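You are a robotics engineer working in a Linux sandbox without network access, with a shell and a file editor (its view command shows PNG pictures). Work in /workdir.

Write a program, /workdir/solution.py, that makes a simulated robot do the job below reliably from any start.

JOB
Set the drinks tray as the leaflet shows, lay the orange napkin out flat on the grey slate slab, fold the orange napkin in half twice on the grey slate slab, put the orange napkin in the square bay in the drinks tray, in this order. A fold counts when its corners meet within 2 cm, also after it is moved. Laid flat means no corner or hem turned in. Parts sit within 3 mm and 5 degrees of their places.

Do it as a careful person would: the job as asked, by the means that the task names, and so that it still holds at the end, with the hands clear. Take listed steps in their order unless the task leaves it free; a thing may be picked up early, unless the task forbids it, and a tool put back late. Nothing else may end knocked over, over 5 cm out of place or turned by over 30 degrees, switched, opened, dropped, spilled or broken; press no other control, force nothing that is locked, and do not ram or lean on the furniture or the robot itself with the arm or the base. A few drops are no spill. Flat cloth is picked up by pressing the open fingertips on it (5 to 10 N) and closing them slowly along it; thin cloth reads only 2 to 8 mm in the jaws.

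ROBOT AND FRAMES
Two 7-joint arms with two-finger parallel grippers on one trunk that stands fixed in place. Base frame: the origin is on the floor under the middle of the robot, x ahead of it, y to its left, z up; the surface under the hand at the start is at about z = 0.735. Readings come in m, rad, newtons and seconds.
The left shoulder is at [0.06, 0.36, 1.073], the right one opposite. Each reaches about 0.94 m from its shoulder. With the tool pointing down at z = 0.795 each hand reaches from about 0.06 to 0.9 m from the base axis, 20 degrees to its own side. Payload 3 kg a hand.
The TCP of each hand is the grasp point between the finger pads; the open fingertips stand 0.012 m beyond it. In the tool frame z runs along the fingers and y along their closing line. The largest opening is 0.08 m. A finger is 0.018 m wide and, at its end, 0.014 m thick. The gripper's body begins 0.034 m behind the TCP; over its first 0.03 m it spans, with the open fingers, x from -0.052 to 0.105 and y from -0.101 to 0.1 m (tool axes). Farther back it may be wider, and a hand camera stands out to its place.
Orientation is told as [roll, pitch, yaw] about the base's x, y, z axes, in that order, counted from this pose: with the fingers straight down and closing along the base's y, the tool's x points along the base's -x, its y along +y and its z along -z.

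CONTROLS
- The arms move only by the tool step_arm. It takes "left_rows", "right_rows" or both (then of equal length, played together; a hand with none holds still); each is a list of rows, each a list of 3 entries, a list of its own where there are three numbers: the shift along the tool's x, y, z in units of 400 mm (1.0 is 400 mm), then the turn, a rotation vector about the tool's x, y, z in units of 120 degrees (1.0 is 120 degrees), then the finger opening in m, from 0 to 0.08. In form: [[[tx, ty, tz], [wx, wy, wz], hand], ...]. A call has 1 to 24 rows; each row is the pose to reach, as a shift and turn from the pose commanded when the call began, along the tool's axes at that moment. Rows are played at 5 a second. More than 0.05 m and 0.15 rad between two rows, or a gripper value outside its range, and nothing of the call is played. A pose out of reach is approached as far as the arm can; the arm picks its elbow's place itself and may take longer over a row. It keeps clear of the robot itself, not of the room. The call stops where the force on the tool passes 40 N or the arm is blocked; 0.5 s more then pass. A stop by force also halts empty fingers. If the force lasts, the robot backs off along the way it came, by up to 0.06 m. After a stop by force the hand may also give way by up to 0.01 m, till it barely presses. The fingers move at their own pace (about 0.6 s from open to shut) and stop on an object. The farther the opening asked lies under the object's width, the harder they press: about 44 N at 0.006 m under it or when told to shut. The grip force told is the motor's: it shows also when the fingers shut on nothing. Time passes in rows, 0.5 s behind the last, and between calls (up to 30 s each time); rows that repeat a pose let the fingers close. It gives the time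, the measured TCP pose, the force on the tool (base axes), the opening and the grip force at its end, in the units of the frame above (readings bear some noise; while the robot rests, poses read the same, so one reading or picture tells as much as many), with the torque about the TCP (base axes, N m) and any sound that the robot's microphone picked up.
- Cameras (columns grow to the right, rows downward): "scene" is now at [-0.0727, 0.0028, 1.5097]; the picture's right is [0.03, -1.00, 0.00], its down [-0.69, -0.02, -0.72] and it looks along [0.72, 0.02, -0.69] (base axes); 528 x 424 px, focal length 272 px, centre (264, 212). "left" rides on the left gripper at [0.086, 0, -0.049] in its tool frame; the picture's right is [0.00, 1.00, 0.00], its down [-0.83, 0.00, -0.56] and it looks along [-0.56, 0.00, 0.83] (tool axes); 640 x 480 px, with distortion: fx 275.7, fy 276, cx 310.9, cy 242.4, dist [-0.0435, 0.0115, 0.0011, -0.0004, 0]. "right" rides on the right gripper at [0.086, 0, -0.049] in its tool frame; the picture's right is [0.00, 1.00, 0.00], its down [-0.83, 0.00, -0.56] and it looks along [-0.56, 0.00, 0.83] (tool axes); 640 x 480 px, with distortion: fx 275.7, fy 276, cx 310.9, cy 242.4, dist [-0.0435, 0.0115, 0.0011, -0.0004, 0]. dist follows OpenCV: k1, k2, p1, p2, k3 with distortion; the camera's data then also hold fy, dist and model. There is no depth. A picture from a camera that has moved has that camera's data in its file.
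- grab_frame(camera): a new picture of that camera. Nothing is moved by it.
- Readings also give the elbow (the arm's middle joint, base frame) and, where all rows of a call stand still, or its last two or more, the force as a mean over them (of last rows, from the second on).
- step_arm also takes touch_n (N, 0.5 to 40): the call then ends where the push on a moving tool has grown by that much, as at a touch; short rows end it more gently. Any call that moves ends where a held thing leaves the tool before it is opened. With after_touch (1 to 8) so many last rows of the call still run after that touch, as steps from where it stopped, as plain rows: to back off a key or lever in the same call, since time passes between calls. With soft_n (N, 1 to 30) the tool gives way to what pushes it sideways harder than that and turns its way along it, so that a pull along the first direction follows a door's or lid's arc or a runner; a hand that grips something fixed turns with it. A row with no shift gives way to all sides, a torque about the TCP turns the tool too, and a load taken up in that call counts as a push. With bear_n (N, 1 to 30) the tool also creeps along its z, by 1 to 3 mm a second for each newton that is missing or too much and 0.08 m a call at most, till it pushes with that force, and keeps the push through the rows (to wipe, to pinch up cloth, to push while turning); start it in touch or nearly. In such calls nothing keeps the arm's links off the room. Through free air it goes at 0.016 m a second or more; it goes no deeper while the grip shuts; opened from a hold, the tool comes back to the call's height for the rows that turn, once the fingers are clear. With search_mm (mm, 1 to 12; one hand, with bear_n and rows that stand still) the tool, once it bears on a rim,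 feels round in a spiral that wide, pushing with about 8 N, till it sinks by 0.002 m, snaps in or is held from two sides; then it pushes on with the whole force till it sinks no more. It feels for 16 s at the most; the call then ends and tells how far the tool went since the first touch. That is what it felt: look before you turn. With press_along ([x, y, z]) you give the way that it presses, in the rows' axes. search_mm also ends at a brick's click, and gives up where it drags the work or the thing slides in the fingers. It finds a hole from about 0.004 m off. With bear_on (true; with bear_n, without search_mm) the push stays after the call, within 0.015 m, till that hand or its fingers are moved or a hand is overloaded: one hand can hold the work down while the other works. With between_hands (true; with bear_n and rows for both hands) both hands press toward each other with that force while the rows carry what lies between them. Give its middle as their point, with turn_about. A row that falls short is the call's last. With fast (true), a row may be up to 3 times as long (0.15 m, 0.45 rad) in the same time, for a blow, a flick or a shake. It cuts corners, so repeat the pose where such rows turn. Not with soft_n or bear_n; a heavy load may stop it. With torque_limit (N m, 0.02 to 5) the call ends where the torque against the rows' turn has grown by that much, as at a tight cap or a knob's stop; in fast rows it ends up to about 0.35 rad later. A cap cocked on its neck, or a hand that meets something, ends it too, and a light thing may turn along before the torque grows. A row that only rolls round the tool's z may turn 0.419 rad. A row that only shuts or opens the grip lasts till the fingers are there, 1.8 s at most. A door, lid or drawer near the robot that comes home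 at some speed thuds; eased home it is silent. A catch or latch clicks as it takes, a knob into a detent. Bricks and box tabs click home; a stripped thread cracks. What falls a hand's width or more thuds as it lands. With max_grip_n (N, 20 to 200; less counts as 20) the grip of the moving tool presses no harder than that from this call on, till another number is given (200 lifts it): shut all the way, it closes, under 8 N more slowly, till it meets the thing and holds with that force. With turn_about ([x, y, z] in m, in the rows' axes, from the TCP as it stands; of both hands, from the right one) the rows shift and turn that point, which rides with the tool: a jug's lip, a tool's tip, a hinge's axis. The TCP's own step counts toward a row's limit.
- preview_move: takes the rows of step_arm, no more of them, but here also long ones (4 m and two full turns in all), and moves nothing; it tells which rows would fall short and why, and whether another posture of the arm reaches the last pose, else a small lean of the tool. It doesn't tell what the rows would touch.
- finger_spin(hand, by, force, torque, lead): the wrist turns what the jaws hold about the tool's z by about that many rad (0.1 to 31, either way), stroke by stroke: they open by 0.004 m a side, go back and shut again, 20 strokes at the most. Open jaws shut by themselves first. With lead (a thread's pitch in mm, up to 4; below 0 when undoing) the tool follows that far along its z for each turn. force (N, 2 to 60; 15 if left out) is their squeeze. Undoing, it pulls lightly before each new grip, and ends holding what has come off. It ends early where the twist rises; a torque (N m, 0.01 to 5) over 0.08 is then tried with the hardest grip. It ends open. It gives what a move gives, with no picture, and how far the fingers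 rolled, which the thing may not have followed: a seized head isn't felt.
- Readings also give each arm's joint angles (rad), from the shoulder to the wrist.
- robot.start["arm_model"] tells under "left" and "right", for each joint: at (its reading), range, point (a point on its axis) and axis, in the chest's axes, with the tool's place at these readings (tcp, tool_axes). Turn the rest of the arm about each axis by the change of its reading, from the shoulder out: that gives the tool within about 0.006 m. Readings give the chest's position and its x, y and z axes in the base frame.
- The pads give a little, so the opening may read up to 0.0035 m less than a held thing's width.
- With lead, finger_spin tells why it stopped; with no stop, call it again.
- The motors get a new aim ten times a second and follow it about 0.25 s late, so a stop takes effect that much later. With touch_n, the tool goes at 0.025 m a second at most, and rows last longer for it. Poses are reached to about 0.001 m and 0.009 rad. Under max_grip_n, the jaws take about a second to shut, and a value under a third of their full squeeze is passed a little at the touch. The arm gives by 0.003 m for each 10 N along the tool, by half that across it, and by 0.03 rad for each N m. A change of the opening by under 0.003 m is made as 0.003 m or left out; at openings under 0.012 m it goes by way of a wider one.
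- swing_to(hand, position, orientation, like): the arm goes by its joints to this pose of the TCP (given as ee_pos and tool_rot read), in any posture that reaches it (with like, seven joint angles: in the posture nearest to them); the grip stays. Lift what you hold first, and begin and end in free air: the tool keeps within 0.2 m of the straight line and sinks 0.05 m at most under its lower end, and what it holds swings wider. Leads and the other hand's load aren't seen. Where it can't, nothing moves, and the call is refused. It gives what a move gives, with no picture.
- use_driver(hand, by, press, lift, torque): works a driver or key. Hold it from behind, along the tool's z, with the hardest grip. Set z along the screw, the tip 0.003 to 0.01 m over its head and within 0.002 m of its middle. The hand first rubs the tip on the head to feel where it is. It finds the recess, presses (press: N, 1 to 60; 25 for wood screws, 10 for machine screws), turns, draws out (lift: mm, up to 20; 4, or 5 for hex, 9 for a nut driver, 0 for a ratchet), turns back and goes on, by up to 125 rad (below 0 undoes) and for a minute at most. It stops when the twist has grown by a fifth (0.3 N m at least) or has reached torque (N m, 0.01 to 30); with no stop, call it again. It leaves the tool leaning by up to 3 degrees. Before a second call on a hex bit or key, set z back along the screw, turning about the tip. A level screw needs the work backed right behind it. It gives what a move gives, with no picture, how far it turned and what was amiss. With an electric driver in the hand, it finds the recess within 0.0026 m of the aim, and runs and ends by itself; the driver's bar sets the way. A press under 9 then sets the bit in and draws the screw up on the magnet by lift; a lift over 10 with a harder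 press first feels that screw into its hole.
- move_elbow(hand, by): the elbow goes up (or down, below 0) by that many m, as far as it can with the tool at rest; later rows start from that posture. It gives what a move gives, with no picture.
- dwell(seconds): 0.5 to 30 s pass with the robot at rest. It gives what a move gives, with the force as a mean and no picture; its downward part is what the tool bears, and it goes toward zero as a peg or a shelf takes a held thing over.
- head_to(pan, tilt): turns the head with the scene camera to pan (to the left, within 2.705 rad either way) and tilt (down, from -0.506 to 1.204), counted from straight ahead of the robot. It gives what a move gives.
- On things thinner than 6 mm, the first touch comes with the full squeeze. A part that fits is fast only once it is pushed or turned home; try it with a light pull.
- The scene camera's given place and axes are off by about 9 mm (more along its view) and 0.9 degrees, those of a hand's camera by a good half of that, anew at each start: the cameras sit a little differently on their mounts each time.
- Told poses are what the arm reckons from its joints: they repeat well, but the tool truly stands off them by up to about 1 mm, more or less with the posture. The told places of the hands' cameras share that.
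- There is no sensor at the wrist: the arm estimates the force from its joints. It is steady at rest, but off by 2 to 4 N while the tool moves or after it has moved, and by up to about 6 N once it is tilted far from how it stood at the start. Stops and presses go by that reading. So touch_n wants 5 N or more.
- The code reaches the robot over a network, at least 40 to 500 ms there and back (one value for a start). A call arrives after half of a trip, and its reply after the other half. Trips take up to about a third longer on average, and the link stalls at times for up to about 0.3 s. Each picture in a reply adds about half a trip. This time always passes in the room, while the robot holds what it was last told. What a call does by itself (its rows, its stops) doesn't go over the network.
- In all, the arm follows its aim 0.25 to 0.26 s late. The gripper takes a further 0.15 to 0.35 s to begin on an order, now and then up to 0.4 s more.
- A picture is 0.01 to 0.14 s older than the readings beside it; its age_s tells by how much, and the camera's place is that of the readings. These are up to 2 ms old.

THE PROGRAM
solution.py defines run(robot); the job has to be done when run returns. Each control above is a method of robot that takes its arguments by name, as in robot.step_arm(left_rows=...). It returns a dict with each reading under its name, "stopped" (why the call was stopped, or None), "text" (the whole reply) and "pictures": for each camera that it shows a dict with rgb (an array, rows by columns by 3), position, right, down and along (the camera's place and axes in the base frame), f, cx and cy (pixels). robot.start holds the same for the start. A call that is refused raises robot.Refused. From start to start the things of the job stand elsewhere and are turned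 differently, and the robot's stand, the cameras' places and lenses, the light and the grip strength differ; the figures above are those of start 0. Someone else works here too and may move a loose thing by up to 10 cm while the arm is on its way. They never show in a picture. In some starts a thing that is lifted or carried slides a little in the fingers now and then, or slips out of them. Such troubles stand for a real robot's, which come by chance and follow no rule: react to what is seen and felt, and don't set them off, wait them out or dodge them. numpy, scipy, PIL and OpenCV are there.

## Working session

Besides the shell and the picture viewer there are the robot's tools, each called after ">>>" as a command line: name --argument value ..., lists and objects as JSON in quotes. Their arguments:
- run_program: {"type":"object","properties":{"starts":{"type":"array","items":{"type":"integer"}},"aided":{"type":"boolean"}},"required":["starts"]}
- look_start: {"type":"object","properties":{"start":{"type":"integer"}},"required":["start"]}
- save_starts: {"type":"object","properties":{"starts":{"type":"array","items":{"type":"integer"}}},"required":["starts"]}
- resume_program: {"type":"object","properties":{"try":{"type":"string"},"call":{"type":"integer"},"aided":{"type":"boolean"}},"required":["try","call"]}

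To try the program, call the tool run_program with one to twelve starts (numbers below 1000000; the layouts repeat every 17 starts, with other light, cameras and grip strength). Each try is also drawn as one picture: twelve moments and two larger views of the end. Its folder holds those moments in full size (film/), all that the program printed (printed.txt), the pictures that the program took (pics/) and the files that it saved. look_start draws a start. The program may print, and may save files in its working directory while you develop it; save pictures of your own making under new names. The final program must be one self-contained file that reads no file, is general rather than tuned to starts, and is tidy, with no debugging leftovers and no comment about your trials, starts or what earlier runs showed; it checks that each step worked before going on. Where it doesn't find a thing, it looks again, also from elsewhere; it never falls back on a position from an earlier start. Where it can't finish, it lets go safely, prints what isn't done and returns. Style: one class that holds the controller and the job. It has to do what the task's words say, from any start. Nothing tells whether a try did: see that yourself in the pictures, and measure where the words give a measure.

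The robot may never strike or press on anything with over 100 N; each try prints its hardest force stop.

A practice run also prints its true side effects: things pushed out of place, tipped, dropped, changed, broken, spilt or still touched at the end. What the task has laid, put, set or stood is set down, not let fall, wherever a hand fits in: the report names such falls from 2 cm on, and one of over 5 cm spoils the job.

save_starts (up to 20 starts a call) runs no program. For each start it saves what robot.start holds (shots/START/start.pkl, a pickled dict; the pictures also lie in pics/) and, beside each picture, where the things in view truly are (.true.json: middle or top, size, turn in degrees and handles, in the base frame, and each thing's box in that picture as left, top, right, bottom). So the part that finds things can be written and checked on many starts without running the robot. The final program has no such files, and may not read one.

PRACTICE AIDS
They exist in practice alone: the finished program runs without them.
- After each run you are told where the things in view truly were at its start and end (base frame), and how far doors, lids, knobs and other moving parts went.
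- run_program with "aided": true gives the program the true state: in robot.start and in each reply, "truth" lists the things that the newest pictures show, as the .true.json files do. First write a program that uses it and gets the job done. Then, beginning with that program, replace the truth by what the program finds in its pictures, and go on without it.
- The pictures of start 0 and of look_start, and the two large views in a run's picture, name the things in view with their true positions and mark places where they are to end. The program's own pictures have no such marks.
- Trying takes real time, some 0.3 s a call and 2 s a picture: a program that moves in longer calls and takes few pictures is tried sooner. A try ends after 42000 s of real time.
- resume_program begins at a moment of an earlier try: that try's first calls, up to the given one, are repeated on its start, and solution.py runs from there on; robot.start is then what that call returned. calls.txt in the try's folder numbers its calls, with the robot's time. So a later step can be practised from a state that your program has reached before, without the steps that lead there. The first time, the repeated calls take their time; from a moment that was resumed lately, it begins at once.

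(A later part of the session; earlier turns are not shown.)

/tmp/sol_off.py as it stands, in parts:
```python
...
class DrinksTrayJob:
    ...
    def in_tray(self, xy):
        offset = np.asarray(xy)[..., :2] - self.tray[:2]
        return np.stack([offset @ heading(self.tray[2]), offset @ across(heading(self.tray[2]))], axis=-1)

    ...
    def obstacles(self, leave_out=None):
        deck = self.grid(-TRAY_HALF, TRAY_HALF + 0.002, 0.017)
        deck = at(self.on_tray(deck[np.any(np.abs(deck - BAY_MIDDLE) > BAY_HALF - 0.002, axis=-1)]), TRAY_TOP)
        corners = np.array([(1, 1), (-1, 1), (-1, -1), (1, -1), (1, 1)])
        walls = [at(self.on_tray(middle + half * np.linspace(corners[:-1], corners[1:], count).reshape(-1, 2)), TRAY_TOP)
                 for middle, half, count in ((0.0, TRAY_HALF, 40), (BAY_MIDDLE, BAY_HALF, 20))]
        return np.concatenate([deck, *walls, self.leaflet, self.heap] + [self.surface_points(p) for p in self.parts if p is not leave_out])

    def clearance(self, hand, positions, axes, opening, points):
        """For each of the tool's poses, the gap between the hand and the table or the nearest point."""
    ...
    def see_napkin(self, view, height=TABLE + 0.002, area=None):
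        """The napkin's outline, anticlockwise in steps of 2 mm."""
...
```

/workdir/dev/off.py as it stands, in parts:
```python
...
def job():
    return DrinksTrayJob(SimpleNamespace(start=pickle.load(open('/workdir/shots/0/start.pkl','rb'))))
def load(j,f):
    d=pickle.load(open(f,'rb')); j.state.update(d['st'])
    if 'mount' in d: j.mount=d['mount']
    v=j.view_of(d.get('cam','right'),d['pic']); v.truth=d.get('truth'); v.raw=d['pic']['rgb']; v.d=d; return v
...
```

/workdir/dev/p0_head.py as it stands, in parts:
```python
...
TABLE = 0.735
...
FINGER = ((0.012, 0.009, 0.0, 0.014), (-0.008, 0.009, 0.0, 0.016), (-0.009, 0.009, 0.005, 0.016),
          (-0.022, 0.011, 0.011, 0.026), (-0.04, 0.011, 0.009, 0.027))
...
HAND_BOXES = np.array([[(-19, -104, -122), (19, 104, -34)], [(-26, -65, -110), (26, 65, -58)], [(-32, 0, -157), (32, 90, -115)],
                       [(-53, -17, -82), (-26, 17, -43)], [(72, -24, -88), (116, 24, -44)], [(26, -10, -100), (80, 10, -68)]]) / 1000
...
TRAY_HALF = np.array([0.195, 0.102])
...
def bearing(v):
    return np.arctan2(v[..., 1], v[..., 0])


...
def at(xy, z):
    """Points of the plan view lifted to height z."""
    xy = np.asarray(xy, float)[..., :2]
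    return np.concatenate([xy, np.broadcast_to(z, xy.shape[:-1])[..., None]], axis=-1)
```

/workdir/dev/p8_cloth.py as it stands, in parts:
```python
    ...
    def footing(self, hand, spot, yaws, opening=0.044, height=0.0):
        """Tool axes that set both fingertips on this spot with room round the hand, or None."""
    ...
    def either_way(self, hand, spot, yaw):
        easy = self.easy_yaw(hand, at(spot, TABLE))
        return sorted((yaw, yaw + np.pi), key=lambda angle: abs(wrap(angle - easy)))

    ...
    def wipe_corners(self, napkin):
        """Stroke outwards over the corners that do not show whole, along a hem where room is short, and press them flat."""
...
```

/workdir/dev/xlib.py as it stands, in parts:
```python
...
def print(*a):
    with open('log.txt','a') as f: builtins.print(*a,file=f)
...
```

```bash
cd /workdir; cat dev/p6_tray.py
```

```text
    # ----------------------------------------------------------- taking stock

    def tour(self, hand):
        """Pictures of the tray and the table round it from this hand's side."""
        self.make_room_for(hand)
        views = []
        for x, y, z, yaw, pitch in TOURS[hand] if self.mount[hand].any() else CLOSE_LOOKS[hand] + TOURS[hand]:
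            self.travel(hand, (x, self.tray[1] + y, z + 0.08 * bool(self.held[hand])), attitude(yaw, pitch), None if self.held[hand] else 0.08)
            views.append(self.look(hand))
        return views

    def locate_tray(self, views):
        """Find the tray in one hand's pictures and, the first time, the mount of that hand's camera from it."""
        hand = views[0].camera
        mount = self.mount[hand]
        calibrate = None if mount.any() else hand
        rough = self.spot_tray(views, None if calibrate else self.tray)
        flipped = np.append(self.on_tray(2 * BAY_MIDDLE, rough), rough[2] + np.pi)
        fits = []
        for guess in (self.tray, rough, flipped) if calibrate else (self.tray, rough):
            self.tray, self.mount[hand] = guess, mount
            self.follow_tray()
            fits.append((np.median(self.fit_tray(views, (18, 10, 5), calibrate)), self.tray, self.mount[hand]))
        _, self.tray, self.mount[hand] = max(fits, key=lambda fit: fit[0])
        for view in views:
            self.mask_fingers(view)
        found = np.median(self.fit_tray(views, (3, 2), calibrate)) > 0.5
        self.follow_tray()
        if not found:
            self.mount[hand] = mount
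        elif calibrate:
            self.balance_colours(views)
        return found

    def find_tray(self, hand):
        """The pictures of a tour that shows the tray; the head looks for it anew if a tour does not."""
        for _ in range(3):
            views = self.tour(hand)
            if self.locate_tray(views):
                return views[-len(TOURS[hand]):]
            self.park(hand)
            self.tray = self.spot_tray([self.look("scene")])
            self.follow_tray()
        raise Unfinished("the tray is not found")

    def tray_stays(self, view, least):
        """Correct the tray's pose from a picture; False if too few of its edges are where they were."""
        before = self.tray
        if self.fit_tray([view], (6, 3, 2))[0] < least:
            self.tray = before
            return False
        self.follow_tray()
        return True

    def survey(self):
        """Find the tray, the leaflet, the parts that sit in their places and the loose ones."""
        self.parts = [part for part in self.parts if part.seat is not None]
        views = self.find_tray("left") + self.find_tray("right")
        self.find_leaflet(views)
        self.find_heap(views)
        seated = [goal for goal in self.goals() if self.sits_well(views, goal)]
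        self.parts = [goal for goal in self.goals() if any(top.seat == goal.seat and top.foot[2] >= goal.foot[2] for top in seated)]
        for kind in COUNTS:
            if self.missing(kind):
                self.parts += self.detect(views, kind, self.missing(kind))
        for kind in BLOBS:
            for point in self.blobs(views, kind, self.missing(kind) + 2) if self.missing(kind) else ():
                part = self.fit_tumbled(self.inspect(point), kind, point)
                least = 0.33 if np.any(length((self.heap - point)[:, :2]) < 0.02) else 0.15
                new = all(length(self.middle(part) - self.middle(other)) > 0.02 for other in self.of_kind(kind))
                if new and part.quality > 0.5 and part.quality * part.vote > least:
                    self.parts.append(part)
                if not self.missing(kind):
                    break

    def missing(self, kind):
        return COUNTS[kind] - len(self.of_kind(kind))

    def of_kind(self, kind):
        return [part for part in self.parts if part.kind == kind]

    def follow_tray(self):
        for part in self.parts:
            if part.seat is not None:
                part.foot[:2] = self.on_tray(part.seat)

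    # ---------------------------------------------------------- choosing grips

    @staticmethod
    def grip_poses(part, pitches, yaws):
        """The tool's poses for grips on the part with these angles to its axis."""
        pitches, yaws = (angles.ravel() for angles in np.meshgrid(pitches, yaws, indexing="ij"))
        slant = np.minimum(np.abs(pitches), 1.3)
        heights = GRIPS[part.kind][0] + 0.012 * np.cos(slant) + 0.009 * np.sin(slant)
        axes = rotation(swing(UP, part.axis)) @ Rotation.from_euler("yz", np.c_[pitches, yaws]).as_matrix() @ FINGERS_DOWN
        short = 0.004 * ramp(slant, 0.4, 0.7)
        return part.foot + (heights - short * np.cos(slant))[:, None] * part.axis - short[:, None] * axes[..., 2], axes

    def grip_costs(self, hand, part, spread):
        """For each pitch and yaw, how cramped and awkward a grip on the part is."""
        positions, axes = self.grip_poses(part, PITCHES, YAWS)
        opening = GRIPS[part.kind][1] + spread
        lean, twist = self.lean_and_twist(hand, positions, axes)
        twist = np.abs(twist - self.easy_yaw(hand, positions))
        spare = np.minimum(self.spare_reach(hand, positions, axes), self.spare_reach(hand, positions + 0.06 * UP, axes))
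        tips = positions[:, 2] - np.abs(axes[:, 2]) @ [0.009, opening / 2 + 0.014, 0.012]
        possible = (spare > 0.003) & (spare < 0.5) & (twist < 2.7) & (length(lean) < 1.3)
        possible &= (tips > self.surface_points(part)[:, 2].min() + 0.001) & (SIDE[hand] * positions[:, 1] > -0.24)
        costs = np.full(len(positions), np.inf)
        if possible.any():
            room = self.clearance(hand, positions[possible], axes[possible], opening, self.obstacles(part))
            grazing_view = ramp((axes @ GAZE)[:, 2], -0.8, -0.45)
            awkward = 0.8 * length(lean) ** 2 + 0.5 * grazing_view + 0.4 * ramp(spare, 0.02, 0.0) + 0.3 * ramp(twist, 2.3, 2.7) + 0.02 * twist
            costs[possible] = 8 * np.exp(-room / 0.005) + awkward[possible]
        return costs.reshape(len(PITCHES), len(YAWS))

    def plan_move(self, part, goal, known):
        """The cheapest hand, pitch and yaws to take the part and put it at the goal."""
        plans = []
        for hand in HANDS:
            for end in (part, goal):
                if (hand, id(end)) not in known:
                    known[hand, id(end)] = self.grip_costs(hand, end, 0.016 if end.seat is None else 0.008)
            wheeling = 0.2 * np.abs(np.sin(PITCHES))[:, None, None] * wrap(YAWS[:, None] - YAWS) ** 2 * (part.axis @ goal.axis > 0.99)
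            total = known[hand, id(part)][:, :, None] + known[hand, id(goal)][:, None, :] + wheeling
            pitch, take, put = np.unravel_index(total.argmin(), total.shape)
            plans.append(SimpleNamespace(cost=1.0 + total.min(), hand=hand, part=part, goal=goal, pitch=PITCHES[pitch], take=YAWS[take], put=YAWS[put]))
        return min(plans, key=lambda plan: plan.cost)

    def halfway_spots(self, part, margin):
        """Free places in front of the tray and in its bay where the part can be put down, the roomiest first."""
        places = self.grid((0.55, self.tray[1] - 0.2), (0.82, 0.14), 0.01).reshape(-1, 2)
        inside = self.in_tray(places)
        in_bay = np.all(np.abs(inside - BAY_MIDDLE) < BAY_HALF - margin, axis=1)
        others = np.concatenate([self.heap] + [self.surface_points(other) for other in self.parts if other is not part])[:, :2]
        room = length(places[:, None] - others).min(axis=1)
        score = np.where((room > margin) & (in_bay | (np.abs(inside[:, 1]) > TRAY_HALF[1] + margin)), np.minimum(room, margin + 0.03), -1.0)
        score -= 0.05 * length(places - [0.6, 0.0])
        spots = []
        while score.max() > 0 and len(spots) < 3:
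            best = score.argmax()
            spots.append(at(places[best], TRAY_FLOOR if in_bay[best] else TABLE))
            score[length(places - places[best]) < 0.08] = -1.0
        return spots

    def plan_step(self, candidates, goal):
        """The move to the goal or, where new grips on the way are easier, the first move of that way."""
        known = {}
        direct = min((self.plan_move(part, goal, known) for part in candidates), key=lambda plan: (plan.cost - 6 * min(plan.part.foot[0], 0.66), -plan.part.axis[2]))
        part, ways = direct.part, [(direct.cost, direct)]
        if direct.cost > 3.5:
            radius, height = PROFILES[part.kind].max(axis=0)
            standing = [self.part(part.kind, spot) for spot in self.halfway_spots(part, 0.04)]
            lying = [self.part(part.kind, spot + radius * UP - axis * height / 2, axis)
                     for spot in (self.halfway_spots(part, max(0.04, height / 2 + 0.01)) if part.axis[2] < 0.8 else ())
                     for axis in at(heading(YAWS[::6]), 0.0)]
            everything, self.parts = self.parts, [other for other in self.parts if other is not part]
            onward = [(0.0, goal)]
            for stops in (standing, lying):
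                may_roll = [stop.axis[2] < 0.5 and stop.foot[2] < TRAY_FLOOR + radius - 0.001 for stop in stops]
                onward += [(2 * risk + min(rest + self.plan_move(stop, then, known).cost for rest, then in onward), stop)
                           for risk, stop in zip(may_roll, stops)]
            ways = [(rest + plan.cost, plan) for rest, stop in onward for plan in [self.plan_move(part, stop, known)]]
            self.parts = everything
        cost, plan = min(ways, key=lambda way: way[0])
        plan.total = cost
        return plan

    # --------------------------------------------------------- setting the tray

    def carried(self, hand, pose=None):
        """The held part as it is in the room when the tool has this pose."""
        position, axes = pose or self.pose(hand)
        held = self.held[hand]
        return self.part(held.kind, position + axes @ held.foot, axes @ held.axis)

    def note_held(self, hand, part):
        position, axes = self.pose(hand)
        self.held[hand] = self.part(part.kind, (part.foot - position) @ axes, part.axis @ axes)

    def see_again(self, hand, part, span, doubt=0.0):
        """Correct a loose part's place from a new picture, less so in depth where that is in doubt; False if it is not there."""
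        upright = part.axis[2] > 0.95
        freedoms = SLIDING if upright else np.vstack([SLIDING, self.pivoting(part, self.middle(part), UP)])
        hidden = PROFILES["ring"][-1, 1] if part.kind == "stopper" and upright else 0.0
        seen = self.fit_part([self.look(hand)], part, span, freedoms, hidden)
        if seen.quality > 0.45:
            ahead = unit(at(np.cross(self.pose(hand)[1][:, 1], UP), 0.0))
            part.foot, part.axis = seen.foot - doubt * upright * ((seen.foot - part.foot) @ ahead) * ahead, seen.axis
        return seen.quality > 0.45

    def take(self, plan):
        """Grip the part; False if it is not there."""
        hand, part, width = plan.hand, plan.part, GRIPS[plan.part.kind][1]

        def grip():
            return [pose[0] for pose in self.grip_poses(part, plan.pitch, plan.take)]

        self.make_room_for(hand)
        above = self.surface_points(part)[:, 2].max() + 0.03
        if self.travel(hand, at(grip()[0], above), grip()[1], width + 0.016) or not self.see_again(hand, part, 0.007):
            return False
        self.move(hand, at(grip()[0], above), grip()[1])
        self.move(hand, *grip(), step=0.005, touch_n=7)
        if self.pose(hand)[0][2] > grip()[0][2] + 0.004 or not self.see_again(hand, part, 0.004, 0.6):
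            return False
        self.move(hand, *grip())
        self.fingers(hand, [width + 0.008, width + 0.002, width - 0.004, 0.0])
        if abs(self.width(hand) - width) > 0.007:
            self.fingers(hand, [width + 0.016])
            return False
        self.parts = [other for other in self.parts if other is not part]
        self.see_again(hand, part, 0.003, 0.8)
        self.note_held(hand, part)
        return True

    def holds(self, hand):
        return self.width(hand) > GRIPS[self.held[hand].kind][1] / 2

    def skim(self, hand, position):
        """Carry a part just taken off the bare table low over it, away from the edge, as far as a straight way is free."""
        (here, axes), points, load = self.pose(hand), self.obstacles(), self.surface_points(self.carried(hand))
        if load[:, 2].min() > TABLE + 0.004 or self.held[hand].kind == "stopper":
            return None
        start, centre = here + 0.02 * UP, load.mean(axis=0)
        shifts = at(heading(YAWS[::2])[:, None] * np.arange(0.01, 0.2, 0.01)[:, None], 0.0).reshape(-1, 3)
        room = np.min([self.clearance(hand, start + shifts, np.tile(axes, (len(shifts), 1, 1)), self.width(hand), points),
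                       length((centre + shifts)[:, None, :2] - points[:, :2]).min(axis=1) - length((load - centre)[:, :2]).max(),
                       self.spare_reach(hand, start + shifts, axes)], axis=0)
        ends = start + np.vstack([np.zeros(3), shifts[np.cumprod(room.reshape(len(YAWS[::2]), -1) > 0.011, axis=1).ravel() > 0]])
        end = ends[np.argmin(length(ends - position) - 2 * np.minimum(ends[:, 0], position[0] - 0.05))]
        return self.through(hand, [(start, axes), (start, axes), (end, axes)], step=0.02)

    def bring(self, hand, position, axes):
        """Travel with the held part; False if it is lost on the way or the hand does not get there."""
        for _ in range(3):
            if self.skim(hand, position) or self.travel(hand, position, axes):
                self.fingers(hand, [0.0] * 2)
            if not self.holds(hand) or length(self.pose(hand)[0] - position) < 0.015:
                return self.holds(hand)
        return False

    def check_held(self, view, hidden=0.0):
        """Follow the held part if it has clearly slid or turned between the pads."""
        part, (position, axes) = self.carried(view.camera), view.tool
        freedoms = np.vstack([axes.T[::2] @ FLOATING, self.pivoting(part, position, axes[:, 1])])
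        still = self.fit_part([view], part, 0.0005, axes.T[1:2] @ FLOATING, hidden)
        moved = max((self.fit_part([view], part, span, freedoms, hidden) for span in (0.003, 0.007, 0.012)), key=lambda fit: fit.quality)
        if moved.quality > max(0.55, still.quality + 0.2):
            self.note_held(view.camera, moved)

    def pose_for(self, hand, goal, axes):
        """The tool's pose near these axes that brings the held part to the goal."""
        held = self.held[hand]
        axes = rotation(swing(axes @ held.axis, goal.axis)) @ axes
        return goal.foot - axes @ held.foot, axes

    def aim_at_seat(self, view, goal):
        """Correct the goal from a picture taken over it; False if the tray is not where it was."""
        self.paint_part(view, view.free, self.carried(view.camera), 0, 0.003)
        stays = self.tray_stays(view, 0.4)
        goal.foot[:2] = self.on_tray(goal.seat)
        return stays

    def put(self, plan):
        """Set the held part down at the plan's goal; False if it is lost or does not go in."""
        hand, goal = plan.hand, plan.goal
        depth = CLOSES[goal.kind][1] if goal.kind in CLOSES else TRAY_TOP - TRAY_FLOOR
        axes = self.grip_poses(goal, plan.pitch, plan.put)[1][0]
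        for reach in (4, 6, 9):
            position, axes = self.pose_for(hand, goal, axes)
            if not self.bring(hand, position + (depth + 0.02) * UP, axes):
                return False
            view = self.look(hand)
            self.check_held(view)
            if goal.seat is not None and not self.aim_at_seat(view, goal):
                self.find_tray(hand)
                goal.foot[:2] = self.on_tray(goal.seat)
                if not self.bring(hand, self.pose_for(hand, goal, axes)[0] + (depth + 0.02) * UP, axes):
                    return False
            position, axes = self.pose_for(hand, goal, axes)
            self.move(hand, position + (depth + 0.005) * UP, axes, step=0.01)
            self.move(hand, position + (depth + 0.003) * UP, axes)
            self.move(hand, position - 0.006 * UP, axes, step=0.003, touch_n=6)
            if self.holds(hand) and goal.seat is not None and self.pose(hand)[0][2] > position[2] + 0.0015:
                self.feel_for_seat(hand, goal, reach)
                self.check_held(self.look(hand), depth)
            if not self.holds(hand):
                return False
            if self.middle(self.carried(hand))[2] < self.middle(goal)[2] + min(0.005, depth / 2):
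                self.let_go(hand, goal)
                return True
        return False

    def feel_for_seat(self, hand, goal, reach):
        """Search round with the held part; as long as that stays on the rim, it slides up in the fingers as they sink."""
        before = self.carried(hand)
        found = self.fingers(hand, [0.0] * 3, bear_n=8, search_mm=reach, press_along=(-UP @ self.pose(hand)[1]).tolist())
        on_rim = abs(before.foot[2] - TRAY_TOP) < 0.004 and goal.kind not in CLOSES
        if on_rim and not found and self.carried(hand).foot[2] > before.foot[2] - 0.008:
            self.note_held(hand, self.part(goal.kind, at(self.carried(hand).foot, TRAY_TOP), before.axis))

    def let_go(self, hand, part):
        self.fingers(hand, [GRIPS[part.kind][1] + 0.008] * 2)
        self.held[hand] = None
        self.parts.append(part)
        self.move(hand, self.pose(hand)[0] + 0.04 * UP, step=0.02)

    def sits_well(self, views, part):
        depth = CLOSES[part.kind][1] if part.kind in CLOSES else TRAY_TOP - TRAY_FLOOR
        views = [view for view in views if self.in_sight(view, self.project(view, self.middle(part)[None]), self.unhidden(view, part))[0]]
        if not views or self.colour_vote(views, part) < 0.25:
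            return False
        fits = [self.fit_part([view], part, 0.003, SLIDING, depth + 0.001) for view in views]
        return np.median([fit.quality for fit in fits]) > 0.55 and length(np.median([fit.foot for fit in fits], axis=0) - part.foot) < 0.0036

    def confirm(self, plan):
        """See that a part just let go sits in its place, pressing a closure home if it stands proud."""
        hand, part = plan.hand, plan.goal
        if self.sits_well([self.look(hand)], part):
            return True
        if part.kind in CLOSES:
            axes = self.pose(hand)[1]
            top = part.foot + PROFILES[part.kind][-1, 1] * UP - 0.012 * axes[:, 2]
            self.move(hand, top + 0.025 * UP, axes, 0.0)
            self.move(hand, top - 0.01 * UP, step=0.003, touch_n=15)
            self.move(hand, top + 0.03 * UP, step=0.02)
        views = self.inspect(self.middle(part), 2)
        self.fit_tray(views)
        self.follow_tray()
        if not self.sits_well(views, part):
            part.seat = None
        return part.seat is not None

    def goals(self):
        """The parts as the leaflet shows them, in its order."""
        goals = []
        for closure, (base, depth) in CLOSES.items():
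            for kind, rise in ((base, 0.0), (closure, PROFILES[base][-1, 1] - depth)):
                goals.append(self.part(kind, at(self.on_tray(SEATS[base][0]), TRAY_FLOOR + rise), seat=SEATS[base][0]))
        far_first = sorted(SEATS["glass"], key=lambda seat: seat[0] / 2 - self.on_tray(seat)[0])
        return goals + [self.part("glass", at(self.on_tray(seat), TRAY_FLOOR), seat=seat) for seat in far_first]

    def open_goals(self):
        return [goal for goal in self.goals() if all(part.seat != goal.seat for part in self.of_kind(goal.kind))]

    def seat_part(self, goal):
        """Bring a part to its seat; False if it is not found, is lost or does not sit well."""
        for _ in range(5):
            goal.foot[:2] = self.on_tray(goal.seat)
            candidates = [part for part in self.of_kind(goal.kind) if part.seat is None]
            candidates = [part for part in candidates if np.all(np.abs(self.in_tray(part.foot)) < TRAY_HALF)] or candidates
            for part in candidates:
                if length(part.foot - goal.foot) < 0.003 and part.axis[2] > 0.995:
                    part.foot, part.axis, part.seat = goal.foot, UP, goal.seat
                    return True
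            plan = self.plan_step(candidates, goal) if candidates else None
            if not plan or (plan.cost > 4.5 and self.draw_clear(plan.part)):
                return False
            if plan.total > 60:
                raise Unfinished(f"the hands cannot get at the {goal.kind}")
            if not self.take(plan):
                return False
            if not self.put(plan):
                self.put_back(plan)
                return False
            if plan.goal is goal:
                return self.confirm(plan)
        return False

    def draw_clear(self, part):
        """Slide a fallen part away from what it has rolled against, with the fingertips astride its top; False if that is not done."""
        body, middle, radius = self.surface_points(part), self.middle(part), PROFILES[part.kind][:, 0].max()
        others = self.obstacles(part)
        others = others[length(others[:, None] - body).min(axis=1) < 0.022]
        if part.axis[2] > 0.8 or not len(others) or body[:, 2].min() > TRAY_FLOOR + 0.005:
            return False
        spots = middle[:2] + [[0.0], [0.035]] * unit(middle[:2] - others[:, :2].mean(axis=0))
        for hand, yaw in itertools.product(sorted(HANDS, key=lambda hand: -SIDE[hand] * middle[1]), (0.0, np.pi)):
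            route = [self.footing(hand, spot, [bearing(part.axis) + yaw], radius, np.ptp(body[:, 2])) for spot in spots]
            if all(axes is not None for axes in route):
                self.make_room_for(hand)
                self.travel(hand, at(middle, body[:, 2].max() + 0.03), route[0], radius)
                self.move(hand, middle, step=0.004, touch_n=6)
                self.move(hand, at(spots[1], self.pose(hand)[0][2]), step=0.004, bear_n=4, press_along=(-UP @ route[0]).tolist())
                self.move(hand, self.pose(hand)[0] + 0.04 * UP, step=0.005)
                return True
        return False

    def put_back(self, plan):
        """Set a part that would not go in down where that is easiest, be it where it was taken from."""
        stops = [plan.part] + [self.part(plan.part.kind, spot) for spot in self.halfway_spots(plan.part, 0.04)]
        costs = np.array([self.grip_costs(plan.hand, stop, 0.016)[PITCHES == plan.pitch][0] for stop in stops])
        plan.goal, plan.put = stops[costs.min(axis=1).argmin()], YAWS[costs.argmin() % len(YAWS)]
        if self.holds(plan.hand) and not self.put(plan) and self.holds(plan.hand):
            raise Unfinished(f"the {plan.part.kind} cannot be set down")
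        self.held[plan.hand] = None

    def set_tray(self):
        """Fill the seats, taking stock anew after anything unforeseen and at the end."""
        self.tray = self.spot_tray([self.view_of("scene", self.robot.start["pictures"]["scene"])])
        self.survey()
        for _ in range(10):
            for goal in self.open_goals():
                if not self.seat_part(goal):
                    break
            self.survey()
            if not self.open_goals():
                return
        raise Unfinished("the tray lacks its " + ", ".join(goal.kind for goal in self.open_goals()))
```

```bash
cd /workdir; ls runs/050_start163 | head -20; ls runs/050_start163 | wc -l; grep -n "SHOT 10[1-4]" -A6 runs/050_start163/log.txt | cut -c1-220 | head -50; cat dev/t_moved.py | head -30; cat dev/off.py | head -30
```

```text
001sv.pkl
002sv.pkl
003sv.pkl
004sv.pkl
005sv.pkl
006sv.pkl
007sv.pkl
008sv.pkl
009sv.pkl
010sv.pkl
011sv.pkl
012sv.pkl
013sv.pkl
014sv.pkl
015sv.pkl
016tdecanter.pkl
017tdecanter.pkl
018tdecanter.pkl
019pdecanter.pkl
020pdecanter.pkl
136
208:SHOT 101 top 668.9 open 0.81 top 0.745 [[498, 221, -63], [693, 190, 2], [731, 443, 1], [500, 479, -35]] sides [260. 208. 256. 237.]
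209-NAP 0.78 [1 0 1 1] [182 252 217 258]
210-DO draw_hem 101 668.9
211-  !left [ 0.7  0.5 13.8] 676.1 1145.4 [0.678, 0.3229, 0.7488] [-0.002, 0.002, -0.138] [-1.0, 0.4, 0.9] 0.0689 0.1 stopped in row 5 (left hand): the force on the tool changed by as much []
212:SHOT 102 top 685.1 open 0.96 top 0.746 [[574, 169, 1], [826, 166, 2], [835, 423, 1], [576, 431, 1]] sides [262. 252. 257. 259.]
213-NAP 1.01 [1 0 1 1] [255 254 257 262]
214-DO wipe_corners 102 685.1
215:SHOT 103 top 703.2 open 0.97 top 0.745 [[577, 164, 1], [835, 159, 1], [839, 419, 1], [581, 426, 1]] sides [262. 258. 260. 258.]
216-NAP 1.02 [1 0 1 1] [258 257 256 262]
217-DO fold 103 703.2
218-DO draw_hem 103 703.2
219-  !left [ 0.6  0.  13.9] 710.8 1201.5 [0.6158, 0.2941, 0.7489] [0.005, 0.005, -0.002] [-1.3, -0.7, 1.1] 0.0689 0.2 stopped in row 5 (left hand): the force on the tool changed by as much []
220:SHOT 104 top 719.5 open 0.95 top 0.745 [[494, 165, -6], [749, 167, 1], [751, 423, 1], [493, 429, -9]] sides [264. 255. 256. 258.]
221-NAP 0.92 [1 0 1 1] [239 249 236 254]
222-C 104 [[494, 165, -6], [749, 167, 1], [751, 423, 1], [493, 429, -9]] top 10 open 0.95 gaps [255 256 258 264 364 366]
223-NOTE [0.4955 0.4938] 0.510499999999999
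224-SWING left True [0.49 0.46 0.96] True [-1.91  1.08  1.75  2.48 -1.12  1.29 -1.02] [-1. -0. -0.] None
225-SWING left True [0.49 0.46 0.9 ] True [-2.05  0.88  1.42  2.68 -2.12  0.42 -0.42] [ 0.  0. -0.] None
226-SWING right True [0.48 0.13 0.96] True [-0.02  0.72  1.06  1.75 -0.7   1.11 -0.3 ] [-0.  1.  0.] None
# when did tray parts move after the tray was set
import pickle,glob,sys,numpy as np
for r in sys.argv[1:]:
    last=[]; fs=sorted(glob.glob(f'/workdir/runs/{r}/*.pkl')); first=min([i for i,f in enumerate(fs) if f.endswith('top.pkl')],default=len(fs))
    for f in fs[first-6:]:
        for t in pickle.load(open(f,'rb'))['truth'] or []:
            if 'napkin' in t['name'] or 'centre' not in t: continue
            c=np.array(t['centre']); m=[l for l in last if l[0]==t['name'] and np.linalg.norm(l[1]-c)<0.024]
            if not m: last.append([t['name'],c,f]); continue
            m=m[0]
            if np.linalg.norm(c-m[1])>0.0016: print(r,m[2].split('/')[-1],f.split('/')[-1],t['name'],m[1],c,t.get('tilt')); m[1]=c
            m[2]=f
import glob,pickle,sys,os
src=''.join(open(f).read() for f in sorted(glob.glob('/workdir/dev/p[0-9]*.py')))
open('/tmp/sol_off.py','w').write(src)
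exec(compile(src,'/tmp/sol_off.py','exec'),globals())
np.set_printoptions(precision=4,suppress=True,linewidth=200)
SURVEY=[0,1,19,3,5,6,24,9,10,28,12,13]
def job():
    return DrinksTrayJob(SimpleNamespace(start=pickle.load(open('/workdir/shots/0/start.pkl','rb'))))
def load(j,f):
    d=pickle.load(open(f,'rb')); j.state.update(d['st'])
    if 'mount' in d: j.mount=d['mount']
    v=j.view_of(d.get('cam','right'),d['pic']); v.truth=d.get('truth'); v.raw=d['pic']['rgb']; v.d=d; return v
def truth(vs,name):
    o={}
    for v in vs:
        for t in v.truth:
            if t['name'].endswith(name): o[str(t)]=t
    return list(o.values())
def save(ims,cols,out='/workdir/v/a.png',sc=1):
    ims=[np.clip(i,0,255).astype(np.uint8) for i in ims]
    ims=[np.dstack([i]*3) if i.ndim==2 else i for i in ims]
    H=max(i.shape[0] for i in ims);W=max(i.shape[1] for i in ims)
    ims=[cv2.copyMakeBorder(i,0,H-i.shape[0]+1,0,W-i.shape[1]+1,0) for i in ims]
    while len(ims)%cols: ims.append(ims[0]*0)
    im=np.vstack([np.hstack(ims[i:i+cols]) for i in range(0,len(ims),cols)])[:,:,::-1]
    if sc!=1: im=cv2.resize(im,None,fx=sc,fy=sc,interpolation=cv2.INTER_AREA if sc<1 else cv2.INTER_CUBIC)
    cv2.imwrite(out,im)
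def label(im,t):
    im=np.ascontiguousarray(np.clip(im,0,255).astype(np.uint8)); cv2.putText(im,t,(2,11),0,0.38,(0,0,0),3); cv2.putText(im,t,(2,11),0,0.38,(255,255,0),1); return im
NAMES={'decanter':'decanter','stopper':'glass stopper','pot':'olive pot','lid':'pot lid','glass':'liqueur glass','ring':'stopper ring'}
```

```bash
cd /workdir; cat dev/xlib.py; cat dev/xf.py; head -c 600 runs/050_start163/calls.txt
```

```text
import pickle, time, builtins
def print(*a):
    with open('log.txt','a') as f: builtins.print(*a,file=f)
np.set_printoptions(precision=4,suppress=True,linewidth=200)
class X(DrinksTrayJob):
    t0=time.time(); n=0
    def log(s,m,h='left'):
        print(m,s.state['time_s'],round(time.time()-s.t0,1),s.state[h+'_ee_pos'],s.state[h+'_tool_rot'],s.state[h+'_ft_force'],s.state[h+'_width'],s.state[h+'_grasp_force'],(s.state['stopped'] or '')[:70],[l for l in s.state['text'].split('\n') if 'reach' in l or 'other arm' in l or 'sound' in l or 'search' in l or 'felt' in l])
    def snap(s,c,name=''):
        rep=s.robot.grab_frame(camera=c)
        s.n+=1
        pickle.dump(dict(mount=s.mount,white=s.white,tray=s.tray,parts=s.parts,held=s.held,pic=rep['pictures'][c],cam=c,truth=rep.get('truth'),st={k:v for k,v in s.state.items() if k not in('pictures',)}),open(f'{s.n:03d}{name}.pkl','wb'))
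        if 'truth' in rep: s.state['truth']=rep['truth']
        return rep
    def nap(s):
        return [t for t in s.state['truth'] if 'napkin' in t['name']][0]
    def corners(s): return np.array(s.nap()['own_corners'])
    def yawto(s,h,p,yaw,pitch=0,opening=None,step=0.04):
        p0,R=s.pose(h); e=Rotation.from_matrix(R@FINGERS_DOWN).as_euler('xyz')
        mid=lambda q: bearing(q-s.shoulder[h])-SIDE[h]*0.785
        p=np.array(p,float)
        y0=mid(p0)+wrap(e[2]-mid(p0)); y1=mid(p)+wrap(yaw-mid(p))
        return s.through(h,[(p0+(p-p0)*k,attitude(y0+(y1-y0)*k,e[1]+(pitch-e[1])*k,e[0]*(1-k))) for k in (1/3,2/3,1)],opening,step)
    def xpinch(s,h,xy,yaw,pitch=0,w=0.04,force=7,z0=0.765):
        s.yawto(h,at(xy,0.82),yaw,pitch,w); s.move(h,at(xy,z0))
        s.move(h,at(xy,0.735),step=0.005,touch_n=6); s.log('touch',h)
        s.fingers(h,[w,w]+list(np.arange(w-0.005,0.004,-0.005))+[0,0],bear_n=force)
        s.fingers(h,[0]); s.log('pinch',h)
    def play(s,paths,**o):
        r=super().play(paths,**o); s.left_to_go={h:np.round((s.pose(h)[0]-p[-1][0])*1e3,1) for h,p in paths.items()}
        if r or 'search_mm' in o or 'reach' in s.state['text'] or 'other arm' in s.state['text'] or 'sound' in s.state['text']:
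            for h in paths: s.log(f'  !{h} {s.left_to_go[h]}',h)
        return r
    tag=''
    def look(s,c):
        return s.view_of(c,s.snap(c,s.tag)['pictures'][c])
    NAMES={'decanter':'decanter','stopper':'glass stopper','pot':'olive pot','lid':'pot lid','glass':'liqueur glass','ring':'stopper ring'}
    def err(s,p):
        T=[t for t in s.state.get('truth') or [] if t['name'].endswith(s.NAMES[p.kind])]
        if not T: return None
        c=p.foot+p.axis*PROFILES[p.kind][-1,1]/2
        return np.round(min((c-t['centre'] for t in T),key=length)*1e3,1)
    def survey(s):
        s.tag='sv'; super().survey(); print('SURVEY',s.state['time_s'],s.tray,' '.join(f"{p.kind[:3]}({p.foot[0]:.2f},{p.foot[1]:.2f}){getattr(p,'vote',0)*getattr(p,'quality',0):.2f}" for p in s.parts))
    def plan_step(s,c,g):
        p=super().plan_step(c,g); print('PLAN',g.kind,p.hand,f'cost {p.cost:.1f}',np.round(np.degrees([p.pitch,p.take,p.put])),p.part.foot,p.goal.foot,'' if p.goal is g else f'RELAY {p.goal.axis}',s.state['time_s']); return p
    def take(s,p):
        s.tag='t'+p.part.kind; r=super().take(p); s.log(f' take {r}',p.hand); return r
    def put(s,p):
        s.tag='p'+p.part.kind; r=super().put(p); s.log(f' put {r} {s.err(p.goal)}',p.hand); return r
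    def fit_part(s,views,part,*a,**k):
        r=super().fit_part(views,part,*a,**k)
        if s.tag!='sv': print('   fit',s.n,r.kind,np.round((r.foot-part.foot)*1e3,1),np.round(np.degrees(r.axis-part.axis),1),f'q {r.quality:.2f} err',s.err(r))
        return r
    def fit_tray(s,*a,**k):
        t=s.tray; r=super().fit_tray(*a,**k); print('   tray',s.n,np.round((s.tray-t)*1e3,1),np.round(r,2)); return r
    def fit_tumbled(s,v,k,c):
        t=time.time(); r=super().fit_tumbled(v,k,c); T=[t for t in s.state.get('truth') or [] if t['name'].endswith(s.NAMES[k])]
        T=min(T,key=lambda t:length(t['centre']-c),default={})
        print('TUMBLED',s.n,k,c,r.axis,f'q {r.quality:.2f} v {r.vote:.2f}',s.err(r),'tilt',round(np.degrees(np.arccos(r.axis[2]))),T.get('tilt'),round(time.time()-t)); return r
    def sits_well(s,v,p):
        r=super().sits_well(v,p)
        if (len(v)<3 and (not r or len(v)==2)) or (len(v)>2 and r!=any(q.kind==p.kind and q.seat==p.seat for q in s.parts) and p.kind!='pot'): print('SITS',s.n,p.kind,r,s.err(p))
        return r
    def check_held(s,v,*a):
        h=s.held[v.camera]; super().check_held(v,*a)
        if s.held[v.camera] is not h: print('SLID',s.n,h.kind,(s.held[v.camera].foot-h.foot)*1e3,s.err(s.carried(v.camera)))
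class XF(XP):
    def rel(s,m,cams=None):
        s.study(sorted(s.pinching)[:1] if cams is None else cams); C=s.corners()
        for h in sorted(s.pinching):
            p,a=s.pose(h); R=(C-p-0.012*a[:,2])@a*[1,SIDE[h],-1]*1e3
            print('REL',m,h,round(s.width(h)*1e3,1),[r.round().astype(int).tolist() for r in R if length(r)<70])
    def pairs(s,m):
        C=s.corners(); print('C',m,np.round((C-[0,0,TABLE])*1e3).astype(int).tolist(),'top',round((s.nap()['top_z']-TABLE)*1e3),'open',s.nap()['lies_open'],'gaps',np.sort(np.round(length(C[:,None]-C[None])[np.triu_indices(4,1)]*1e3).astype(int)))
    def survey_napkin(s):
        n=super().survey_napkin()
        if s.steps_done>1: s.pairs(s.n)
        return n
    def see_round(s,*a):
        s.tag='bay'; n=super().see_round(*a)
        if n: print(f'NAP {n.share:.2f}',n.whole.astype(int),np.round(length(n.sides)*1e3).astype(int)); s.pairs('bay')
        return n
def traced(name):
    def f(s,*a,**k):
        print('DO',name,s.n,s.state['time_s']); return getattr(XP,name)(s,*a,**k)
    setattr(XF,name,f)
for name in 'open_out take_near_corners lay_out draw_hem fold stow turn_napkin'.split(): traced(name)
def quiet(name):
    g=getattr(XF,name)
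    def f(s,*a):
        try: g(s,*a)
        except (IndexError,KeyError,TypeError): print('no truth',a[0])
    setattr(XF,name,f)
quiet('rel'); quiet('pairs')
def swing_arm(s,h,p,a,q=None):
    r=XP.swing_arm(s,h,p,a,q); print('SWING',h,r,np.round(p,2),q is not None,np.round(s.state[h+'_joint angles'],2),np.round((s.pose(h)[0]-p)*1e3),s.state['stopped']); return r
XF.swing_arm=swing_arm
def hanging_share(s):
    n=s.ntop; s.tag='hang'; r=XP.hanging_share(s); s.tag='mid'; s.ntop=n; print(f'H{r:.2f}'); return r
XF.hanging_share=hanging_share
def leave(s):
    n=XP.leave_to_right_hand(s); print(f'L{n.share:.2f}' if n else 'L-'); return n
XF.leave_to_right_hand=leave
traced('wipe_corners'); traced('turn_over_edge')
def outermost(s,n,m):
    c=XP.outermost(s,n,m); d=length(c.point-s.pose('left' if 'left' in s.pinching else 'right')[0][:2])
    try: e='~%d'%(1e3*length(s.corners()[:,:2]-c.point).min())
    except Exception: e=''
    print('OUT','t' if 'left' in s.pinching else 'c','%d'%(1e3*d)+e); return c
XF.outermost=outermost
1 4.8 s step_arm
2 9.4 s step_arm
3 9.5 s grab_frame
4 12.7 s step_arm
5 12.8 s grab_frame
6 15.8 s step_arm
7 15.9 s grab_frame
8 18.6 s step_arm
9 18.6 s grab_frame
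10 22.7 s step_arm
11 22.8 s grab_frame
12 27.0 s step_arm
13 27.1 s grab_frame
14 29.4 s step_arm
15 29.4 s grab_frame
16 36.5 s step_arm
17 38.1 s step_arm
18 43.5 s step_arm
19 44.5 s step_arm
20 44.5 s grab_frame
21 47.8 s step_arm
22 47.9 s grab_frame
23 50.9 s step_arm
24 51.0 s grab_frame
25 53.9 s step_arm
26 53.9 s grab_frame
27 58.0 s step_arm
28 58.1 s grab_frame
29 62.3 s step_arm
30 62.4 s grab_frame
31 65.2 s step_a
```

```bash
cd /workdir; ls runs/050_start163/*102* runs/050_start163/*103*; python3 dev/t_moved.py 050_start163 050_start154 050_start161 | cut -c1-200 | head -20
cat > dev/t_wipe.py <<'EOF'
exec(open('/workdir/dev/off.py').read())
for a in sys.argv[1:]:
    r,n=a.split(':')
    j=job(); j.__dict__.update(pickle.load(open(f'/workdir/runs/{r}/state.pk','rb')))
    f=glob.glob(f'/workdir/runs/{r}/{int(n):03d}*.pkl')[0]; v=load(j,f); j.tray=v.d['tray']; j.white=v.d['white']
    nap=j.see_napkin(v); print(a,'tray',j.tray,nap.points,nap.whole)
    print([ (t['name'],t.get('centre'),t.get('yaw',t.get('turn'))) for t in v.truth if 'tray' in t['name']])
    def stroke(spot,way,stops,opening):
        axes=j.footing('left',spot+stops[-1][0]*way,j.either_way('left',spot,bearing(way)),opening)
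        print(' try',spot,way,None if axes is None else np.round(axes[:,2],2))
        if axes is not None:
            lowest=TABLE+np.abs(axes[2,[2,0]])@FINGER[0][:2]
            P=np.array([at(spot+a*way,lowest+u) for a,u in stops])
            print('  clear',np.round(1e3*j.clearance('left',P,np.tile(axes,(len(P),1,1)),opening,j.obstacles()),1))
            pts=j.obstacles(); 
            for p in P[[0,2,3]]:
                loc=(pts-p)@axes
                g=[min((np.linalg.norm(np.maximum(np.maximum(lo-loc,loc-hi),0),axis=1)).min() for lo,hi in [b]) for b in HAND_BOXES]
                print('  boxes',np.round(1e3*np.array(g),1),'tip in tray',np.round(1e3*(np.abs(j.in_tray(p[:2]))-TRAY_HALF),1))
        return axes is not None
    j.stroke=stroke; j.wipe_corners(nap)
EOF
python3 dev/t_wipe.py 050_start163:102 050_start154:105 050_start161:128 | cut -c1-250 | head -60
```

```text
runs/050_start163/102top.pkl
runs/050_start163/103top.pkl
050_start163 102top.pkl 103top.pkl walnut drinks tray [ 0.8   -0.05   0.746] [ 0.803 -0.052  0.746] 0
050_start163 102top.pkl 103top.pkl walnut wine decanter [ 0.846 -0.087  0.807] [ 0.848 -0.09   0.807] 0
050_start163 102top.pkl 103top.pkl amber glass stopper [ 0.847 -0.086  0.875] [ 0.849 -0.09   0.875] 1
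050_start163 102top.pkl 103top.pkl green liqueur glass [ 0.861 -0.213  0.77 ] [ 0.861 -0.216  0.77 ] 0
050_start163 102top.pkl 103top.pkl green liqueur glass [ 0.797 -0.211  0.77 ] [ 0.797 -0.214  0.77 ] 0
050_start163 102top.pkl 103top.pkl green liqueur glass [ 0.797 -0.156  0.77 ] [ 0.798 -0.159  0.77 ] 0
050_start163 102top.pkl 103top.pkl green liqueur glass [ 0.862 -0.157  0.77 ] [ 0.863 -0.161  0.77 ] 0
050_start163 102top.pkl 103top.pkl yellow olive pot [ 0.75  -0.085  0.767] [ 0.752 -0.086  0.767] 0
050_start163 102top.pkl 103top.pkl yellow pot lid [ 0.749 -0.085  0.799] [ 0.752 -0.086  0.799] 0
050_start163:102 tray [ 0.7999 -0.0486 -1.5945] [[0.5747 0.169 ]
 [0.8294 0.1681]
 [0.8341 0.4218]
 [0.5769 0.4311]] [ True False  True  True]
[('walnut drinks tray', [0.8, -0.05, 0.746], -91.0), ('square bay in the drinks tray', None, -91.0)]
 try [0.8154 0.1851] [ 0.7011 -0.713 ] [ 0.25 -0.25 -0.94]
  clear [30.7 19.7 18.7 12.2 12.2 12.2 12.2 12.2 34.8]
  boxes [ 44.3  78.2 154.9  80.8 123.9 124.3] tip in tray [ 80.8 -68.8]
  boxes [ 21.5  44.7 115.   47.8  73.6  77.6] tip in tray [ 32.1 -84.9]
  boxes [ 18.6  39.9 107.1  43.4  66.9  70.9] tip in tray [ 25.8 -78.5]
050_start154:105 tray [ 0.7822 -0.058  -1.5542] [[0.5717 0.1622]
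 [0.8294 0.161 ]
 [0.835  0.421 ]
 [0.5761 0.426 ]] [ True False  True  True]
[('walnut drinks tray', [0.784, -0.059, 0.746], -89.0), ('square bay in the drinks tray', None, -89.0)]
 try [0.8156 0.1773] [ 0.6944 -0.7196] [ 0.19 -0.19 -0.96]
  clear [41.4 30.4 22.  12.7 12.7 12.7 12.7 12.7 34.8]
  boxes [ 44.9  77.8 152.2  76.8 130.3 127.1] tip in tray [ 83.6 -98.3]
  boxes [23.7 48.3 95.8 45.7 77.7 79. ] tip in tray [ 32.4 -57.9]
  boxes [20.7 43.4 86.4 41.6 70.6 72.2] tip in tray [ 25.8 -51.8]
050_start161:128 tray [ 0.7933  0.0054 -1.5277] [[0.5747 0.2043]
 [0.8318 0.2029]
 [0.8335 0.4619]
 [0.5733 0.4571]] [ True False  True  True]
[('walnut drinks tray', [0.793, 0.004, 0.746], -88.0), ('square bay in the drinks tray', None, -88.0)]
 try [0.8171 0.2226] [ 0.7223 -0.6916] None
 try [0.8193 0.2205] [ 0.9512 -0.3086] None
 try [0.8193 0.2205] [ 0.3495 -0.9369] None
 try [0.8207 0.2191] [0.9993 0.0363] None
 try [0.8207 0.2191] [ 0.0071 -1.    ] None
 try [0.8063 0.2329] [ 0.7223 -0.6916] None
```

```bash
cd /workdir; for r in runs/050_*; do grep -A1 "^SHOT .* top .*open 0.9[3-9]" $r/log.txt | grep -v "^--" | paste - - | grep -v "\[1 1 1 1\]" | grep NAP | sed "s/^/${r:14} /; s/SHOT //; s/top [0-9.]* open//" ; done | cut -c1-200 | head -70
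```

```text
154 101  0.96 top 0.752 [[569, 422, 4], [569, 169, 1], [828, 167, 7], [824, 422, 17]] sides [255. 253. 259. 255.]	NAP 1.03 [0 1 1 1] [256 263 264 258]
154 105  0.98 top 0.752 [[571, 163, 3], [834, 157, 1], [836, 419, 4], [582, 419, 17]] sides [257. 263. 262. 254.]	NAP 1.04 [1 0 1 1] [258 260 259 264]
155 98  0.94 top 0.749 [[572, 100, 1], [800, 150, 1], [834, 369, 1], [569, 357, 1]] sides [257. 233. 222. 265.]	NAP 1.00 [1 0 1 1] [250 228 266 258]
155 99  0.95 top 0.746 [[572, 100, 1], [805, 138, 1], [837, 365, 1], [571, 357, 1]] sides [257. 236. 229. 266.]	NAP 1.02 [1 0 1 1] [252 237 266 257]
155 103  0.98 top 0.746 [[576, 112, 1], [828, 121, 1], [838, 382, 1], [572, 371, 1]] sides [259. 252. 261. 266.]	NAP 1.04 [1 0 1 1] [250 259 264 258]
156 87  0.97 top 0.747 [[559, 414, 6], [569, 162, 1], [828, 170, 5], [822, 429, 11]] sides [263. 252. 259. 259.]	NAP 1.03 [0 1 1 1] [257 262 268 254]
157 91  0.94 top 0.752 [[577, 164, 12], [582, 412, 1], [842, 421, 3], [819, 170, 8]] sides [242. 248. 260. 252.]	NAP 1.00 [1 0 1 1] [253 253 258 250]
159 142  0.95 top 0.749 [[831, 490, 1], [577, 483, 1], [578, 228, 1], [830, 236, 11]] sides [254. 254. 255. 252.]	NAP 1.00 [0 1 0 1] [252 257 251 258]
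159 143  0.94 top 0.746 [[846, 502, 1], [589, 491, 1], [587, 235, 1], [838, 245, 11]] sides [257. 257. 256. 251.]	NAP 1.01 [0 1 1 1] [252 259 255 257]
159 145  0.96 top 0.749 [[836, 487, 1], [579, 486, 1], [573, 228, 1], [828, 234, 10]] sides [253. 257. 258. 255.]	NAP 1.01 [0 1 0 1] [254 256 254 260]
159 149  0.98 top 0.747 [[494, 487, -10], [498, 236, -5], [757, 231, 1], [749, 480, 12]] sides [256. 251. 259. 249.]	NAP 0.93 [0 1 1 1] [243 248 238 254]
159 154  0.95 top 0.749 [[571, 243, 1], [832, 229, 1], [835, 492, 1], [579, 487, 5]] sides [244. 261. 263. 256.]	NAP 1.01 [0 1 0 1] [258 263 254 245]
159 157  0.97 top 0.747 [[572, 235, 9], [832, 237, 1], [833, 501, 1], [577, 494, 5]] sides [259. 260. 264. 256.]	NAP 1.03 [1 0 1 1] [254 263 256 262]
161 120  0.94 top 0.748 [[575, 196, 1], [824, 206, 1], [833, 458, 1], [574, 450, 10]] sides [254. 249. 252. 259.]	NAP 0.99 [1 0 1 1] [248 247 261 260]
161 121  0.94 top 0.748 [[575, 196, 1], [824, 206, 1], [833, 458, 1], [574, 450, 10]] sides [254. 249. 252. 259.]	NAP 0.99 [1 0 1 1] [248 247 261 260]
161 128  0.97 top 0.746 [[577, 458, 1], [573, 203, 1], [833, 202, 1], [830, 460, 10]] sides [253. 255. 260. 258.]	NAP 1.02 [1 0 1 1] [257 259 260 253]
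161 129  0.97 top 0.746 [[577, 458, 1], [573, 203, 1], [833, 202, 1], [830, 460, 10]] sides [253. 255. 260. 258.]	NAP 1.02 [1 0 1 1] [257 260 261 251]
161 135  0.97 top 0.748 [[574, 463, 1], [575, 202, 1], [819, 201, 1], [833, 459, 10]] sides [259. 261. 244. 259.]	NAP 1.02 [1 0 1 1] [244 253 261 261]
161 136  0.97 top 0.748 [[574, 463, 1], [575, 202, 1], [819, 201, 1], [833, 459, 10]] sides [259. 261. 244. 259.]	NAP 1.02 [1 0 1 1] [245 254 261 260]
161 142  0.96 top 0.747 [[576, 464, 1], [573, 205, 1], [826, 201, 1], [833, 460, 10]] sides [257. 259. 253. 259.]	NAP 1.02 [1 0 1 1] [250 255 260 257]
161 143  0.96 top 0.747 [[576, 464, 1], [573, 205, 1], [826, 201, 1], [833, 460, 10]] sides [257. 259. 253. 259.]	NAP 1.02 [1 0 1 1] [249 255 262 257]
162 121  0.96 top 0.746 [[577, 192, 4], [830, 196, 1], [833, 453, 3], [572, 457, 2]] sides [265. 253. 257. 261.]	NAP 1.02 [1 0 1 1] [261 240 260 266]
162 122  0.96 top 0.746 [[577, 192, 4], [830, 196, 1], [833, 453, 3], [572, 457, 2]] sides [265. 253. 257. 261.]	NAP 1.02 [1 0 1 1] [261 241 260 264]
162 143  0.94 top 0.752 [[564, 435, 15], [574, 194, 1], [834, 182, 4], [814, 441, 1]] sides [250. 242. 260. 260.]	NAP 1.00 [0 1 1 1] [255 255 260 242]
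162 177  0.93 top 0.75 [[570, 180, 1], [583, 424, 14], [836, 435, 10], [779, 225, 11]] sides [214. 245. 253. 218.]	NAP 0.97 [1 0 1 1] [246 217 259 249]
162 178  0.93 top 0.75 [[570, 180, 1], [583, 424, 14], [836, 435, 10], [779, 225, 11]] sides [214. 245. 253. 218.]	NAP 0.97 [1 0 1 1] [248 216 258 250]
162 181  0.94 top 0.749 [[542, 441, 1], [788, 420, 14], [794, 176, 1], [566, 216, 1]] sides [226. 247. 244. 231.]	NAP 0.98 [0 1 1 1] [236 235 252 242]
162 185  0.96 top 0.749 [[570, 189, 1], [578, 440, 14], [832, 450, 10], [824, 200, 5]] sides [254. 251. 254. 250.]	NAP 1.02 [1 0 1 1] [260 242 261 255]
163 102  0.96 top 0.746 [[574, 169, 1], [826, 166, 2], [835, 423, 1], [576, 431, 1]] sides [262. 252. 257. 259.]	NAP 1.01 [1 0 1 1] [255 254 257 262]
163 103  0.97 top 0.745 [[577, 164, 1], [835, 159, 1], [839, 419, 1], [581, 426, 1]] sides [262. 258. 260. 258.]	NAP 1.02 [1 0 1 1] [258 257 256 262]
163 104  0.95 top 0.745 [[494, 165, -6], [749, 167, 1], [751, 423, 1], [493, 429, -9]] sides [264. 255. 256. 258.]	NAP 0.92 [1 0 1 1] [239 249 236 254]
```

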